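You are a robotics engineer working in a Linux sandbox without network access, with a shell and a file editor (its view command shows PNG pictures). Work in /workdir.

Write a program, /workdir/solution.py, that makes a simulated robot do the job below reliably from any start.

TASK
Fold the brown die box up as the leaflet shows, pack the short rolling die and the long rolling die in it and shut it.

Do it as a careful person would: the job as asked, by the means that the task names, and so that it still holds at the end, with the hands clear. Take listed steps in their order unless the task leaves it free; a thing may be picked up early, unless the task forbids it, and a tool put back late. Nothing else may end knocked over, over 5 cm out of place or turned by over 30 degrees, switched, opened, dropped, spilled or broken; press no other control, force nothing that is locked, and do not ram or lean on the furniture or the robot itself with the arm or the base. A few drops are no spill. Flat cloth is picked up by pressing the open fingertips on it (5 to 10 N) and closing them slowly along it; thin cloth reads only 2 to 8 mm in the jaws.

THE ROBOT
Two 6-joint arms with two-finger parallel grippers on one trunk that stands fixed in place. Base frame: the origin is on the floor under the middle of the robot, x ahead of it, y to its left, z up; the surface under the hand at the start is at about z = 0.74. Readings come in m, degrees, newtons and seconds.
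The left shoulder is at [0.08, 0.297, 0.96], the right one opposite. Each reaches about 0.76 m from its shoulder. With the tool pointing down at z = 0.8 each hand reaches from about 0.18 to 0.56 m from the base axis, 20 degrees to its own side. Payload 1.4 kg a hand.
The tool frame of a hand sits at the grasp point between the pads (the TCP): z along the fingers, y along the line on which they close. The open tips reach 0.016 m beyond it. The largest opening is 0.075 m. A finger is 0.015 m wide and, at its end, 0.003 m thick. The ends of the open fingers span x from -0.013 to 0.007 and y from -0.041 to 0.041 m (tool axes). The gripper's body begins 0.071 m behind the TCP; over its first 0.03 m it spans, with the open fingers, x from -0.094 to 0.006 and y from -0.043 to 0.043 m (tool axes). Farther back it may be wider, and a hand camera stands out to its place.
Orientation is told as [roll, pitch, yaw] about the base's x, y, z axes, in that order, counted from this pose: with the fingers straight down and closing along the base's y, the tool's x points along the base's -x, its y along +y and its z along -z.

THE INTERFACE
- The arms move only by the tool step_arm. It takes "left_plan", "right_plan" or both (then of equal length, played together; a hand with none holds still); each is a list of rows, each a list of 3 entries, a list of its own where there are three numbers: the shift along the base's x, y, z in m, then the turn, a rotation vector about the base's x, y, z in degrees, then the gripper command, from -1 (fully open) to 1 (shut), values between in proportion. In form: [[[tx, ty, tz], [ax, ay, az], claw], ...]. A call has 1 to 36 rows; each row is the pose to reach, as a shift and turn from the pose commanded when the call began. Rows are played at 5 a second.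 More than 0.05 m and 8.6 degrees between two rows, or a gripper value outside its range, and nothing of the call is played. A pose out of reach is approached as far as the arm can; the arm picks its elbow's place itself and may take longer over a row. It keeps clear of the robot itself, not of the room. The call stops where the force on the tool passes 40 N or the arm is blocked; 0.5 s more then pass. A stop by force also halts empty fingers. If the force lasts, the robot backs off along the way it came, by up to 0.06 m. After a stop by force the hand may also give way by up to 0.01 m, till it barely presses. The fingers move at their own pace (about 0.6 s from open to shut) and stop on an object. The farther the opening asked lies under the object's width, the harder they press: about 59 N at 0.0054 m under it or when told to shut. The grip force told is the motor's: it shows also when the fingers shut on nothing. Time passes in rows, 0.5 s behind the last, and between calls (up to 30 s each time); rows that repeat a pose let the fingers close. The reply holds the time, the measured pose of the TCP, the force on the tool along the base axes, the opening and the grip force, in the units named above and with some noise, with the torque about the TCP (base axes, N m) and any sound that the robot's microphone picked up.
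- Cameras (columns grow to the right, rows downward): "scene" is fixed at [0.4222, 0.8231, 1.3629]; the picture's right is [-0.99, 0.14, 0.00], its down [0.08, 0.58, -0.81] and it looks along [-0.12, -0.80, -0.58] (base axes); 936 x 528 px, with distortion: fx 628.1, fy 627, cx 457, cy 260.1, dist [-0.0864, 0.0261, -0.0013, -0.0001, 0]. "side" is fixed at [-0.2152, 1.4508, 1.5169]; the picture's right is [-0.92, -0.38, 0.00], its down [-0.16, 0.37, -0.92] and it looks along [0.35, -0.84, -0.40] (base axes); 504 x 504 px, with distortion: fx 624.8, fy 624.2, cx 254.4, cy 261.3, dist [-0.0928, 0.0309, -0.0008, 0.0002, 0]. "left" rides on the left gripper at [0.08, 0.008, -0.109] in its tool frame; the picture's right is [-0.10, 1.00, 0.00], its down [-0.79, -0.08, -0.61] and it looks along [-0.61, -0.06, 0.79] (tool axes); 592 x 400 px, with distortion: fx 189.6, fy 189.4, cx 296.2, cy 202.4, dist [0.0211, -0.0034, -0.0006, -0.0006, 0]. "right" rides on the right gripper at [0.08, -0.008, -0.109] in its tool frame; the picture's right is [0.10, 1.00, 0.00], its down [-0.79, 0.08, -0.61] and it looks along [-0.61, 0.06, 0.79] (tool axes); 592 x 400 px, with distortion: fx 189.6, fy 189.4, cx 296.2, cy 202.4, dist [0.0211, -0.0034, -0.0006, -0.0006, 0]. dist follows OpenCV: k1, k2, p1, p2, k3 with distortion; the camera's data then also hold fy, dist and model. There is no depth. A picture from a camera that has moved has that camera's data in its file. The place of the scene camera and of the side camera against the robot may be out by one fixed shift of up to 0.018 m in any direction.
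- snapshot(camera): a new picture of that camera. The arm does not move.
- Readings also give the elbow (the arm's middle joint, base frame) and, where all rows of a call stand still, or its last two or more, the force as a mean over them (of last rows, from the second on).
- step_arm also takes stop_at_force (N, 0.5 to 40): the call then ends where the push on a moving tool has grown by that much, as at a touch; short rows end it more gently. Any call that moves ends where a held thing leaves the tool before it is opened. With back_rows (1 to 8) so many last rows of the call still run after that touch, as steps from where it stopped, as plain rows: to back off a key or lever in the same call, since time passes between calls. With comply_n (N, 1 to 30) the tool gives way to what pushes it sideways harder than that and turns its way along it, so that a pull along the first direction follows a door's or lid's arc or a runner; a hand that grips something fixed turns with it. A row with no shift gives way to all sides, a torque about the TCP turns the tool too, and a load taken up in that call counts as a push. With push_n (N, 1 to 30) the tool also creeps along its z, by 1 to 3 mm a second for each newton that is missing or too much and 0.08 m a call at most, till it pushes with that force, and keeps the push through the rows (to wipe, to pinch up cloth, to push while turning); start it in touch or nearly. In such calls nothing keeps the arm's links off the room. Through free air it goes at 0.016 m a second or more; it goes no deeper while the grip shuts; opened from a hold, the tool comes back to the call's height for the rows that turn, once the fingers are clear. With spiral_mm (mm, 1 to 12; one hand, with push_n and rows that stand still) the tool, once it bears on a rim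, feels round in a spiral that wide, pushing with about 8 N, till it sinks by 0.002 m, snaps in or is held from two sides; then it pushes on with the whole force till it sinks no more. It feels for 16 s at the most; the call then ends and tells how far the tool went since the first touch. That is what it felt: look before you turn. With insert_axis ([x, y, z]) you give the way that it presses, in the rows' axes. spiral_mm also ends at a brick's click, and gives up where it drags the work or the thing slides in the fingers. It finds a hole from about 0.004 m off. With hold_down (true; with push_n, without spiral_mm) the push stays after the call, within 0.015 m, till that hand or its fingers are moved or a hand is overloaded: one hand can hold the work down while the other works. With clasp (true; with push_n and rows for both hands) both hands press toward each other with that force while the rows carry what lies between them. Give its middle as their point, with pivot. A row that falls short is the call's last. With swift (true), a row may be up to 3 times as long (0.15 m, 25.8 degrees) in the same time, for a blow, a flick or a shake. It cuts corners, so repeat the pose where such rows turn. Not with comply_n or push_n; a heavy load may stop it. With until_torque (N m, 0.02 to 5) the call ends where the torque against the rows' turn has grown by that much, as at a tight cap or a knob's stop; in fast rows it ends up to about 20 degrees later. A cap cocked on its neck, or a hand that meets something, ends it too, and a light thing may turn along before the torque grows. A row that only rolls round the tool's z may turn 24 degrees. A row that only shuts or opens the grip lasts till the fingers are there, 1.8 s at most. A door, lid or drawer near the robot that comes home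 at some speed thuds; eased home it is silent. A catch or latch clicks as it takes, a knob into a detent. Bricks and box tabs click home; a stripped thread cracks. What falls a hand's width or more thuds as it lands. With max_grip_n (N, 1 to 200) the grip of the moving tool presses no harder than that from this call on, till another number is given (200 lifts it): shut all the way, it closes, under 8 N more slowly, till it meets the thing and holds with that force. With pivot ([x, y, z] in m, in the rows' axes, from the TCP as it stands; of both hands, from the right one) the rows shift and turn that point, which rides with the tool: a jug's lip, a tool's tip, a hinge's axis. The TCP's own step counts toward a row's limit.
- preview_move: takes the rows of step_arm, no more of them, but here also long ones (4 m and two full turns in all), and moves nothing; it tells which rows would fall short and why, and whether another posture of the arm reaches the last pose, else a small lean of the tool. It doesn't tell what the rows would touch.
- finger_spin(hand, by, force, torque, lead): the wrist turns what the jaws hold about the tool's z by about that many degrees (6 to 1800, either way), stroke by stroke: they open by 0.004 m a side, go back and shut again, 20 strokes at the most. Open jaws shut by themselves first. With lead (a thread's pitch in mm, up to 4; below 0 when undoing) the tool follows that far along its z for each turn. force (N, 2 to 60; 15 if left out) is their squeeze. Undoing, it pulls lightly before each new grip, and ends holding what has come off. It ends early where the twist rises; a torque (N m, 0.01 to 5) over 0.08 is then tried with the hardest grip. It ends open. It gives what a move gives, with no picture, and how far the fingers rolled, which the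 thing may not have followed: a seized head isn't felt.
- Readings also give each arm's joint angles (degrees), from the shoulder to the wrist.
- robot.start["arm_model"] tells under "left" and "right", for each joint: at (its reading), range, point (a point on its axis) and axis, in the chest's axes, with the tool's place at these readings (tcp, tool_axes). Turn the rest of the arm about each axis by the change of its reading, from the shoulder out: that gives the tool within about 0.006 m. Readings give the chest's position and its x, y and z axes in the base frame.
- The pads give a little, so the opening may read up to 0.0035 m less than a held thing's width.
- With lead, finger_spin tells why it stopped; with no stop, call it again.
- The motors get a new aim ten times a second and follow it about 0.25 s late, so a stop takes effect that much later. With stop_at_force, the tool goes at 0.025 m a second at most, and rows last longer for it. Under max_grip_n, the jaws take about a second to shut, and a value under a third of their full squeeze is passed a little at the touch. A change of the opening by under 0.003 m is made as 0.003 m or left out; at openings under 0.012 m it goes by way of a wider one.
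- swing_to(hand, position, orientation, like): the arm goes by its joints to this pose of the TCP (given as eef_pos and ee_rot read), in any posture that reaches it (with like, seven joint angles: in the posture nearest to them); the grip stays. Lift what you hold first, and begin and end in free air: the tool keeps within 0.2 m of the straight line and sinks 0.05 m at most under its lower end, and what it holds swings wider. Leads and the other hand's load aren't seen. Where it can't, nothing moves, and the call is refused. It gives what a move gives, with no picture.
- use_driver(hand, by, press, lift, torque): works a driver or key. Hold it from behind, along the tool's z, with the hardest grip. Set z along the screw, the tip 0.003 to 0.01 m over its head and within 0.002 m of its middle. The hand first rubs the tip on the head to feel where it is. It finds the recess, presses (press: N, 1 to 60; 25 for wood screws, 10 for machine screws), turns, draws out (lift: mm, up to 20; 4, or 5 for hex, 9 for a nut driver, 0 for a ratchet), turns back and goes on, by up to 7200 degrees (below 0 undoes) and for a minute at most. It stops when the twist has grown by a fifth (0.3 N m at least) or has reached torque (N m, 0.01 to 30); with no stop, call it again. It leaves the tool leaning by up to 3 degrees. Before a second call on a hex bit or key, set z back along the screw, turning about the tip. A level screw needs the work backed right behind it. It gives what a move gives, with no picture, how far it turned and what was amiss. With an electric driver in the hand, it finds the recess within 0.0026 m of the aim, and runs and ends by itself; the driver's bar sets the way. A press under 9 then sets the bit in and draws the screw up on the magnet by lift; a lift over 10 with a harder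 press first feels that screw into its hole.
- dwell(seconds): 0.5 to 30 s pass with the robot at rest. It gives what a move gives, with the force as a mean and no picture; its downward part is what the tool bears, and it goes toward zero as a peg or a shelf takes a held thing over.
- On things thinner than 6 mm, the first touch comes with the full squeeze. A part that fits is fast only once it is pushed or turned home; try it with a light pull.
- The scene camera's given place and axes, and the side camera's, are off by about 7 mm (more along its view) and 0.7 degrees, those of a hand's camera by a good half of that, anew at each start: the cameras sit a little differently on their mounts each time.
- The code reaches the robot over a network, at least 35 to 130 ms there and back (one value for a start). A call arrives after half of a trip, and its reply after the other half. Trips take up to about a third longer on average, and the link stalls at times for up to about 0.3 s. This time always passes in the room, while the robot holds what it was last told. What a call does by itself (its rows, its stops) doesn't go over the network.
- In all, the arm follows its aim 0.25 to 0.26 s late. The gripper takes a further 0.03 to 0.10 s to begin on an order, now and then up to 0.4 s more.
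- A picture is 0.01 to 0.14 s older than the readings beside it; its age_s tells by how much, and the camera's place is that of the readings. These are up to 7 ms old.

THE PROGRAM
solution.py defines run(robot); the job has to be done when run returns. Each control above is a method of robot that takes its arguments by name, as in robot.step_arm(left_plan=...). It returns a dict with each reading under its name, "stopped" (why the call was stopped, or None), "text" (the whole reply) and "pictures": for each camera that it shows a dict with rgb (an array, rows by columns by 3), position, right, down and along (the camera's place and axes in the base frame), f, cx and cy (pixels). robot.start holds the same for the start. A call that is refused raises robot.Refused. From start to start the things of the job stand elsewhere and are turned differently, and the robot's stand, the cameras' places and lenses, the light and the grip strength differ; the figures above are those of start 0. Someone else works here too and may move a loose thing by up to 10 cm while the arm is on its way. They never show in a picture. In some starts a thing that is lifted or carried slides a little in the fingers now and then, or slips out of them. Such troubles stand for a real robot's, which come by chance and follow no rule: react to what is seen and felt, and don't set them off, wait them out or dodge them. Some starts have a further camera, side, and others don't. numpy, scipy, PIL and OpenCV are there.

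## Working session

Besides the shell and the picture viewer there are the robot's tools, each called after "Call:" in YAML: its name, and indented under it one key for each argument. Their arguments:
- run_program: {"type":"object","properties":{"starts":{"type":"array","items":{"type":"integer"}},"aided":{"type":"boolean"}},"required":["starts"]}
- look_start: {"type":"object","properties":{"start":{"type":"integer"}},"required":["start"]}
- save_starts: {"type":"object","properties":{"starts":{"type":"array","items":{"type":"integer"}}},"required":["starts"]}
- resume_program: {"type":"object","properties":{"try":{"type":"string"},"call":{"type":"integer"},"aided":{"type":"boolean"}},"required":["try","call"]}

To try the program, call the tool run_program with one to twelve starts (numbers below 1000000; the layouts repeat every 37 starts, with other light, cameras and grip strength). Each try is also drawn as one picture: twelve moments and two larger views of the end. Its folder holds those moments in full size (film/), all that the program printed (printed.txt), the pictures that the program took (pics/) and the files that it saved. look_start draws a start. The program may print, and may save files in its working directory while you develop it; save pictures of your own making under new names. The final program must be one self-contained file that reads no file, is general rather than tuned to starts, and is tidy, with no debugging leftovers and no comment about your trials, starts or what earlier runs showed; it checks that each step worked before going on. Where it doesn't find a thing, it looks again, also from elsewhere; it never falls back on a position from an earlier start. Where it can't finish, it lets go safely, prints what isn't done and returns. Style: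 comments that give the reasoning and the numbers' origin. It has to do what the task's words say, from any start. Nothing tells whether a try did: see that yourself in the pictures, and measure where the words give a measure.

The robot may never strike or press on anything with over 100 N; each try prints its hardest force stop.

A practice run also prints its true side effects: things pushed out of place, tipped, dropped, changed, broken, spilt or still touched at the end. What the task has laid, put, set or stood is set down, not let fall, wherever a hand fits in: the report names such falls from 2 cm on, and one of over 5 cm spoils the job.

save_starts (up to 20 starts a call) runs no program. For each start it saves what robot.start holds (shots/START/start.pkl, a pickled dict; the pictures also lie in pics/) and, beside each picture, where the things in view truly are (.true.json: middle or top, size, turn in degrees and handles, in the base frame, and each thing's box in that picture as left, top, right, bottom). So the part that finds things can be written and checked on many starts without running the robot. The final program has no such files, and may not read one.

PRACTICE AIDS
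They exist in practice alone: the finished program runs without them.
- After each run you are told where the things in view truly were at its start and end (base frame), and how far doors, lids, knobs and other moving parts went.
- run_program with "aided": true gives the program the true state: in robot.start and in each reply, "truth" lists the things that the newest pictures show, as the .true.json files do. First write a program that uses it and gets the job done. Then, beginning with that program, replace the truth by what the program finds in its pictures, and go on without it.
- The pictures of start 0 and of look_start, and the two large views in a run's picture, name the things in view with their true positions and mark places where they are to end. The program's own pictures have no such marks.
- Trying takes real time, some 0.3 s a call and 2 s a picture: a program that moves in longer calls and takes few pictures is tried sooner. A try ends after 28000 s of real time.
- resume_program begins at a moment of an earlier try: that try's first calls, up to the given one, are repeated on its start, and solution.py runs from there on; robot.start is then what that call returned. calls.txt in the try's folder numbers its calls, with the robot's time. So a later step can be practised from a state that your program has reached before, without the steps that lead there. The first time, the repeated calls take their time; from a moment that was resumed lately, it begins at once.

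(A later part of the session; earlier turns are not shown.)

```bash
cd /workdir && wc -l src/*.py && cat src/70_fold.py
```

```text
   30 src/00_head.py
  396 src/10_base.py
  101 src/20_shapes.py
  236 src/30_sight.py
   77 src/40_eyes.py
  197 src/50_bench.py
  228 src/60_prepare.py
  307 src/70_fold.py
  132 src/80_job.py
  132 src/dev.py
 1836 total
# ------------------------------------------------------------------- folding

# A crease springs back to about 0.6 of the angle that it is held at, and takes some 2.5 s to set. So a panel
# that is to stand at 90 degrees is folded to about 150 and held there. A wall's crease resists with 0.2 N m.

class Folding(Preparing):
    """The leaflet's steps. Most are worked in the bench's y-z plane, where `spoke` gives a panel's way."""

    def prise(self, arm, hold, name, foot, length, end):
        """Get a flat panel off the table from this arm's side while the other hand presses at `hold()`. Its crease
        lies `foot` from the middle of the base; it is lifted to the angle `end` and comes to rest at some 20 degrees."""
        k, holder, r = arm.side, self.other(arm), length - 1

        def edge(angle, r, inward=0.0, lift=0.0, gap=32):
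            """The outer finger's pad against the cut edge."""
            return self.bench.aim(vec(0, k * foot, 0) + r * spoke(k, angle), rpy(-12 * k), gap, k,
                                  lift * spoke(k, angle + 90) - inward * spoke(k, angle))

        self.approach(lambda: [(holder, up(hold(), 80)), (arm, up(edge(0, r + 40, gap=OPEN), 80))], bent=[name])
        self.press(holder, hold())
        held = holder.aim
        # The holding hand takes up what friction on the table may not.
        braced = held._replace(force=held.force + self.bench.R @ vec(0, 4.5 * k, 0))
        for _ in range(4):
            if self.angle(name) > 12:
                return
            # No finger gets under card that lies flat. But a pad that is pressed against the edge with 10 N lifts
            # it by friction. The tip first feels for the table, so that it meets the edge at its full height.
            # If the edge slips off, it stays raised a little, and that gives the next go a better hold.
            self.move((arm, up(edge(0, r + 13), 20)))
            self.move((arm, edge(0, r + 12), edge(0, r + 12, 1, -4), edge(0, r, 3.5, -3), edge(0, r, 10, -2)),
                      (holder, braced), step=4)
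            self.move((arm, *[edge(a, r, np.interp(a, [25, 52], [10, 5.3]), min(4, 0.21 * a))
                              for a in np.linspace(0, end, 14)[1:]]), step=8)
            self.wait(4)
            self.move((arm, edge(34, r, 2), up(edge(0, r + 13), 30), up(edge(0, r + 17, gap=0), 33)),
                      (holder, held), step=6)
            self.note({name: 22})
            self.look(arm, bent=[name])
        expect(self.angle(name) > 12, "the card does not come off the table")

    def fold_side(self, arm):
        """A side stops at 142 degrees, where its ears meet the front and back walls, and springs back to 83."""
        k, name = arm.side, SIDES[int(arm.side * cos(self.box.state["yaw"]) < 0)]

        def behind(angle, share=0.0, r=43):
            """Shut fingertips on the outer face, with a share of the 3.5 N that bend the crease from there."""
            point = vec(0, k * (HALF_V + 4 * sin(angle)), CARD / 2 - 2 * cos(angle)) + r * spoke(k, angle)
            return self.bench.aim(point, rpy(-k * np.interp(angle, [30, 90], [40, 25])),
                                  force=3.5 * share * spoke(k, angle + 90))

        self.prise(arm, lambda: self.pressing(0, -30 * k, rpy(25 * k)), name, HALF_V, WALL, 45)
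        self.move((arm, up(behind(4, r=68), 25)))
        self.move((arm, behind(4, r=66), behind(5), *[behind(a, (a - 8) / 32) for a in np.linspace(8, 40, 5)],
                   *[behind(a, 1) for a in range(46, 149, 6)]), step=6)
        self.wait(8)
        self.move((arm, *[behind(a, np.interp(a, [89, 148], [0, 0.85])) for a in np.linspace(143, 67, 8)],
                   up(behind(59, r=63), 40)), step=8)
        self.note({name: 83})
        self.release()
        self.look(*self.arms, bent=[name])
        expect(self.angle(name) > 72, "it springs back to %.0f degrees" % self.angle(name))

    def swivel(self, goal):
        """Take the tray by one of its sides to where its front wall lies under the right hand."""
        for _ in range(3):
            swing = wrap(goal.yaw - self.box.state["yaw"])
            if apart(self.box.frame, goal) < 20 and abs(swing) < 8:
                return
            arm = self.right if swing > 20 else self.left
            self.release()
            self.withdraw(self.other(arm))
            self.clamp_side(arm)
            self.carry(goal)
            self.release()
            self.look(arm, bent=SIDES)
        raise Trouble("the tray does not get to its stand")

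    def hold_tray(self):
        """The left hand presses the tray down, leaning out of the right wrist's way."""
        def hold(y):
            return self.pressing(-28, y, rpy(-30, -15), 19)

        if self.holder is None:
            self.approach(lambda: [(self.left, up(hold(60), 110))], bent=SIDES)
            self.move((self.left, up(hold(33), 70)))
            self.press(self.left, hold(33))

    def fold_ear(self, arm, far):
        """The right hand folds the front ears, the left one the back ears; far is 1 for the far one, else -1.
        One finger sweeps the ear round its upright crease. It starts low, with its tip leading, or it would tip
        the side over and jam the ear on the wall below. Toward the end the other finger backs the side."""
        k, side = arm.side, "right" if far > 0 else "left"
        name = side + (" front ear" if arm is self.right else " back ear")

        def view():
            return [(arm, self.bench.aim((0, 90 * k, 120), rpy(0, -30, -90 * k), OPEN))]

        def at(angle, push=0.0, above=0):
            along, outward = vec(-far * sin(angle), k * cos(angle), 0), vec(far * cos(angle), k * sin(angle), 0)
            r, height, tilt = (np.interp(angle, [40, 70], ends) for ends in ((42, 36), (18, 28), (9, 0)))
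            point = r * along + 1.5 * outward + vec(far * np.interp(angle, [70, 110], [6, 0]), 5.4 * k, height + above)
            return foot.aim(point, rot("y", far * tilt) @ rpy(0, -40, -90 * k),
                            np.interp(angle, [40, 70, 95, 125], [0, 50, 50, 1.5 - far * point[0]]), -k * far,
                            -push * outward * vec(np.interp(angle, [95, 125], [1, 0]), 1, 0))

        if arm is self.right:
            self.swivel(STANDS[name])
            self.withdraw(*[arm] * (self.holder is None))
            self.hold_tray()
        else:
            self.clamp_front()
            self.carry(STANDS[name])
        self.approach(view, bent=[name])
        if self.angle(name) > 72:
            return
        foot = self.bench.at((far * HALF_V, k * WALL, CARD / 2), rot("y", far * (90 - self.angle(side + " side"))))
        self.travel((arm, at(-25, above=60)), height=75)
        self.move((arm, at(-25), *[at(a, np.interp(a, [0, 20, 90], [0, 3, 2])) for a in np.linspace(-15, 152, 24)]), step=6)
        self.wait(6)
        self.move((arm, *[at(a) for a in np.linspace(142, 70, 8)], *[up(drawn(at(70), 8), h) for h in (0, 45)]), step=8)
        self.note({name: 86})
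        self.approach(view, bent=[name])
        expect(self.angle(name) > 72, "the %s stands at only %.0f degrees" % (name, self.angle(name)))

    def prise_front(self):
        """The left hand holds the front wall down from between the ears, so that it is the inner wall that rises."""
        self.swivel(BENCH)
        self.withdraw(self.right)
        self.release()
        self.prise(self.right, lambda: self.pressing(0, -HALF_U - 18, rpy(0, -43, -90), 15), "top", HALF_U + WALL, 56, 52)
        self.release()

    def on_front(self, front, curl, r):
        """A point of the card that far beyond the front wall's top crease, with the wall raised and that crease bent."""
        return vec(-5, -HALF_U, CARD / 2) + WALL * spoke(-1, front) + r * spoke(-1, front + curl)

    def outer_pad(self, point, tilt, gap, force=(0, 0, 0)):
        return self.bench.aim(point, rpy(tilt), gap, -1, force)

    def curl_front(self):
        """Break in the crease at the top of the front wall; once the wall stands, a push on a straight inner wall
        would only bend both over. The next crease, 7 mm further on, may be the weaker one, so the fingers splint it:
        their tips reach 5 mm across it. Then they lift the wall far enough to stay off the table."""
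        arm, front, curl = self.right, self.angle("front"), self.angle("top")
        start = max(front, 25)

        def below(front, curl, r, off, lift=0.0):
            """The open fingers astride the card, the outer one so far from it. They come from the robot's side."""
            point = self.on_front(front, curl, r) + off * spoke(-1, front + curl - 90) - vec(0.4 * r, 0, 0)
            return self.outer_pad(point, 90 - max(front + curl, 36), np.interp(r, [0, 40], [20, 45]), force(front, lift))

        def splint(front, curl, lift=0.0, gap=0):
            return self.bench.aim(self.on_front(front, curl, 1.8), rpy(90 - front - curl), gap, force=force(front, lift))

        def force(front, lift):
            """A lift comes with a push toward the wall's foot, so that the tray does not tip."""
            return lift * spoke(-1, front + 90) - max(lift, 0) / 2 * spoke(-1, front)

        self.move((arm, below(front, curl, 75, 12)))
        self.move((arm, below(front, curl, 40, 10), below(start, curl / 2, 15, 1.5, 3), below(start, curl / 2, 1.8, 1.5, 4)), step=6)
        self.clamp(arm, splint(start, curl / 2, 4, 8), step=4)
        self.move((arm, *[splint(np.interp(a, [30, 90], [start, 0]), a, np.interp(a, [30, 90], [0, -6]))
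                          for a in np.linspace(curl / 2 + 15, 116, 14)]), step=6)
        self.wait(7)
        self.check_grip(arm)
        self.move((arm, splint(0, 95, -2), splint(0, 70), *[splint(a, 70 - a / 4, 4) for a in np.linspace(8, 52, 7)]), step=6)
        self.wait(4)
        self.move((arm, splint(42, 62, 1), splint(32, 66), splint(32, 66, gap=16), below(32, 66, 25, 10)), step=8)

    def raise_front(self):
        """Raise the front wall against the ears, roll the inner wall over them and pinch its tabs into their slots."""
        arm, foot, outer_pad = self.right, self.on_front(0, 0, -WALL), self.outer_pad

        def on_inner(curl, r):
            """A point on the inner wall's outer face, with the two creases above it bent by so much together.
            The first of them takes most of that."""
            return self.on_front(89, min(0.85 * curl, 90), 6.8) + r * spoke(-1, 89 + curl) + CARD / 2 * spoke(-1, curl)

        def locked():
            """Each of the two tabs clicks as it goes home, and nothing else does."""
            if self.heard.count("click") < 2:
                return False
            self.note({"front": 90, "top": 84, "inner": 96, "left front ear": 90, "right front ear": 90,
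                       "left side": 89, "right side": 89})
            return True

        if locked():
            return
        self.swivel(BENCH)
        self.approach(lambda: [(arm, outer_pad(foot + vec(0, -110, 110), 20, OPEN))], height=110, bent=[("front", "top")])
        self.hold_tray()
        if self.angle("front") < 20 or self.angle("top") < 45:
            self.curl_front()
        self.move((arm, outer_pad(foot + 75 * spoke(-1, 38), 20, 50), outer_pad(foot + 75 * spoke(-1, 14), 40, 45),
                   *[outer_pad(foot + 44 * spoke(-1, a) + 2 * spoke(-1, a - 90), np.interp(a, [60, 87], [40, 56]),
                               np.interp(a, [20, 50], [40, 73]), np.interp(a, [20, 45], [0, 4]) * spoke(-1, a + 90))
                     for a in np.linspace(16, 87, 12)]), step=6)

        def roll(curl):
            """The inner finger comes over the inner wall's edge and draws it down; the outer one stays on the
            front wall, no higher than 38 mm."""
            point = on_inner(curl, np.interp(curl, [45, 100], [32, 39]))
            width = point[1] + HALF_U + 2
            tilt = max(0, heading((width, point[2] - 38)))
            force = 0, np.interp(curl, [60, 100], [2.5, 1.5]), -np.interp(curl, [55, 70, 90, 120, 140], [0, 5, 8, 8, 5])
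            return self.bench.aim(point, rpy(tilt), width / cos(tilt), 1, force)

        def pinch(height, gap, lift=0.0, push=0.0):
            return outer_pad(foot + vec(0, -2, height), 0, gap, (0, push, lift))

        self.move((arm, *[roll(curl) for curl in np.linspace(42, 140, 18)]), step=5)
        # The tabs find their slots when the wall is pinched near its foot and not pressed down.
        self.move((arm, pinch(14.5, 34, -4, 1.5), pinch(8.5, 24, -6), pinch(3.5, 22, -9), pinch(5.5, 22),
                   pinch(6.5, 14, 1), pinch(6.5, 0, 1), pinch(6.5, 0, 1)), step=4)
        self.wait(1)
        self.move((arm, pinch(6.5, 15), pinch(6.5, 15)), max_grip_n=8)
        for grip in 14, 20, 26:
            if locked():
                break
            # Under a light grip the pads slide down the wall, and the inner one drags the tabs home.
            self.move((arm, pinch(30, 16)), step=6)
            self.move((arm, *[pinch(30, 0)] * 4), max_grip_n=grip)
            self.move((arm, pinch(30, 0, -14), pinch(6.5, 0, -21)), step=3)
            self.move((arm, pinch(6.5, 0), pinch(6.5, 15), pinch(6.5, 15)), step=6, max_grip_n=8)
        self.move((arm, pinch(6.5, 30), pinch(78, 30)), step=8, max_grip_n=200)
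        expect(locked(), "the tabs have not clicked home")

    def behind_back(self, angle, r, push=0.0, tilt=56):
        """Shut fingertips on the outside of the back wall, or of what hangs on it."""
        point = vec(-5, HALF_U, CARD / 2) + r * spoke(1, angle) + 3 * spoke(1, angle - 90)
        return self.bench.aim(point, rpy(-tilt), force=push * spoke(1, angle + 90))

    def raise_back(self):
        """The back wall stands up against its ears, and springs half way back. Only a push near its foot
        bends its own crease rather than the lid's."""
        arm, at = self.left, self.behind_back
        self.clamp_front()
        self.carry(STANDS["back"])
        self.approach(lambda: [(arm, up(at(3, 235), 60))], height=self.overhead(), bent=[("back", "lid")])
        # The right hand tips the box, so that a finger gets under.
        level = self.right.aim
        self.move((self.right, swung(level, self.bench.world((0, -58, 0)), 7 * self.bench.R[:, 0])), (arm, at(3, 225)), step=6)
        if self.angle("back") + self.angle("lid") + self.angle("flap") < 35:
            # The fingertips lift the flap over the gripper's body and go down again to the wall, whichever of the
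            # two creases has given.
            self.move((arm, at(3, 178), at(14, 175, 1), at(30, 175, 1, 62), at(45, 160, 1.3, 72), at(61, 118, 1.7, 72),
                       at(52, 89, 1, 70), at(36, 68, 0, 63), at(24, 50)), step=12)
        else:
            self.move((arm, at(8, 110), at(12, 62), at(24, 50)), step=10)
        self.move((arm, at(35, 47, 3), at(45, 45, 4), *[at(a, 45, 5) for a in (55, 65, 75, 82, 88)]),
                  (self.right, level, level._replace(force=level.force + 3 * self.bench.R[:, 1])), step=6)
        self.wait(7)
        self.move((arm, at(75, 45, 3), at(55, 45), at(30, 60), at(20, 120), at(25, 230)), (self.right, level), step=14)
        self.note({"back": 45, "lid": 25})
        self.approach(lambda: [(arm, arm.lookout)], bent=[("back", "lid")])
        expect(self.angle("back") > 32, "the back wall stands at only %.0f degrees" % self.angle("back"))

    def fold_wing(self, side):
        """The left hand clamps the wing from the flap's end and rolls it over."""
        arm, k, name = self.left, SIDE[side], side + " wing"

        def at(angle, gap=0, out=0, low=0.0, w=0):
            """`low` straightens the lid, so that the wrist can roll far enough."""
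            box = self.box.but({name: angle, "back": np.interp(low, [0, 1], [self.angle("back"), 42]),
                                "lid": np.interp(low, [0, 1], [self.angle("lid"), 6])})
            return drawn(box.grip(name, (174, 97 * k, w), 180 + 20 * k, k, gap), out)

        self.clamp_front()
        self.carry(STANDS[name])
        self.approach(lambda: [(arm, at(32, 55, 55, w=-10))], height=200, bent=[("back", "lid"), name])
        start = max(32, self.angle(name))
        self.move((arm, at(start, 55, 55, w=-10), at(start, 55, w=-10)), step=12)
        self.clamp(arm, at(start))
        # At 154 degrees the finger is wedged between wing and lid. A wing has to end at 87 or more to get
        # past the box's side, so it is given the time to set fully.
        self.move((arm, *[at(a, low=(a - start) / 50) for a in np.linspace(start + 8, 154, 11)]), step=10)
        self.wait(13)
        self.check_grip(arm)
        self.move((arm, *[at(a, low=1) for a in np.linspace(144, 92, 5)], at(92, 30, low=1), at(92, 30, 70, 1)), step=10)
        self.note({name: 90, "back": 40, "lid": 12})
        self.look(arm, bent=[("back", "lid"), name])
        expect(self.angle(name) > 78, "the %s stands at only %.0f degrees" % (name, self.angle(name)))

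    def fold_flap(self):
        """The left hand clamps the flap by its end. To roll it over, the wrist needs the lid brought low."""
        arm = self.left

        def at(back, lid, flap, gap=0, out=0):
            return self.box.but({"back": back, "lid": lid, "flap": flap}).grip("flap", (232 + out, 0, 0), 180, -1, gap)

        def angles():
            return self.angle("back"), self.angle("lid"), self.angle("flap")

        self.clamp_front()
        self.carry(STANDS["flap"])
        self.approach(lambda: [(arm, at(*angles(), OPEN, 60))], height=220, bent=[("back", "lid"), "flap"])
        back, lid, flap = angles()
        self.clamp(arm, at(back, lid, flap, 40, 60), at(back, lid, flap, 40))
        self.move((arm, *[at(np.interp(t, [0, 0.77], [back, 2]), np.interp(t, [0, 0.77], [lid, 12]),
                             flap + t * (110 - flap)) for t in np.linspace(0.1, 1, 10)]), step=10)
        self.wait(5)
        self.check_grip(arm)
        self.move((arm, at(16, 16, 64), at(16, 16, 64, 30), at(16, 16, 64, 30, 50)), step=10)
        self.note({"back": 16, "lid": 16, "flap": 64})
        self.look(arm, bent=[("back", "lid"), "flap"])
        expect(self.angle("flap") > 48, "the flap stands at only %.0f degrees" % self.angle("flap"))
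```

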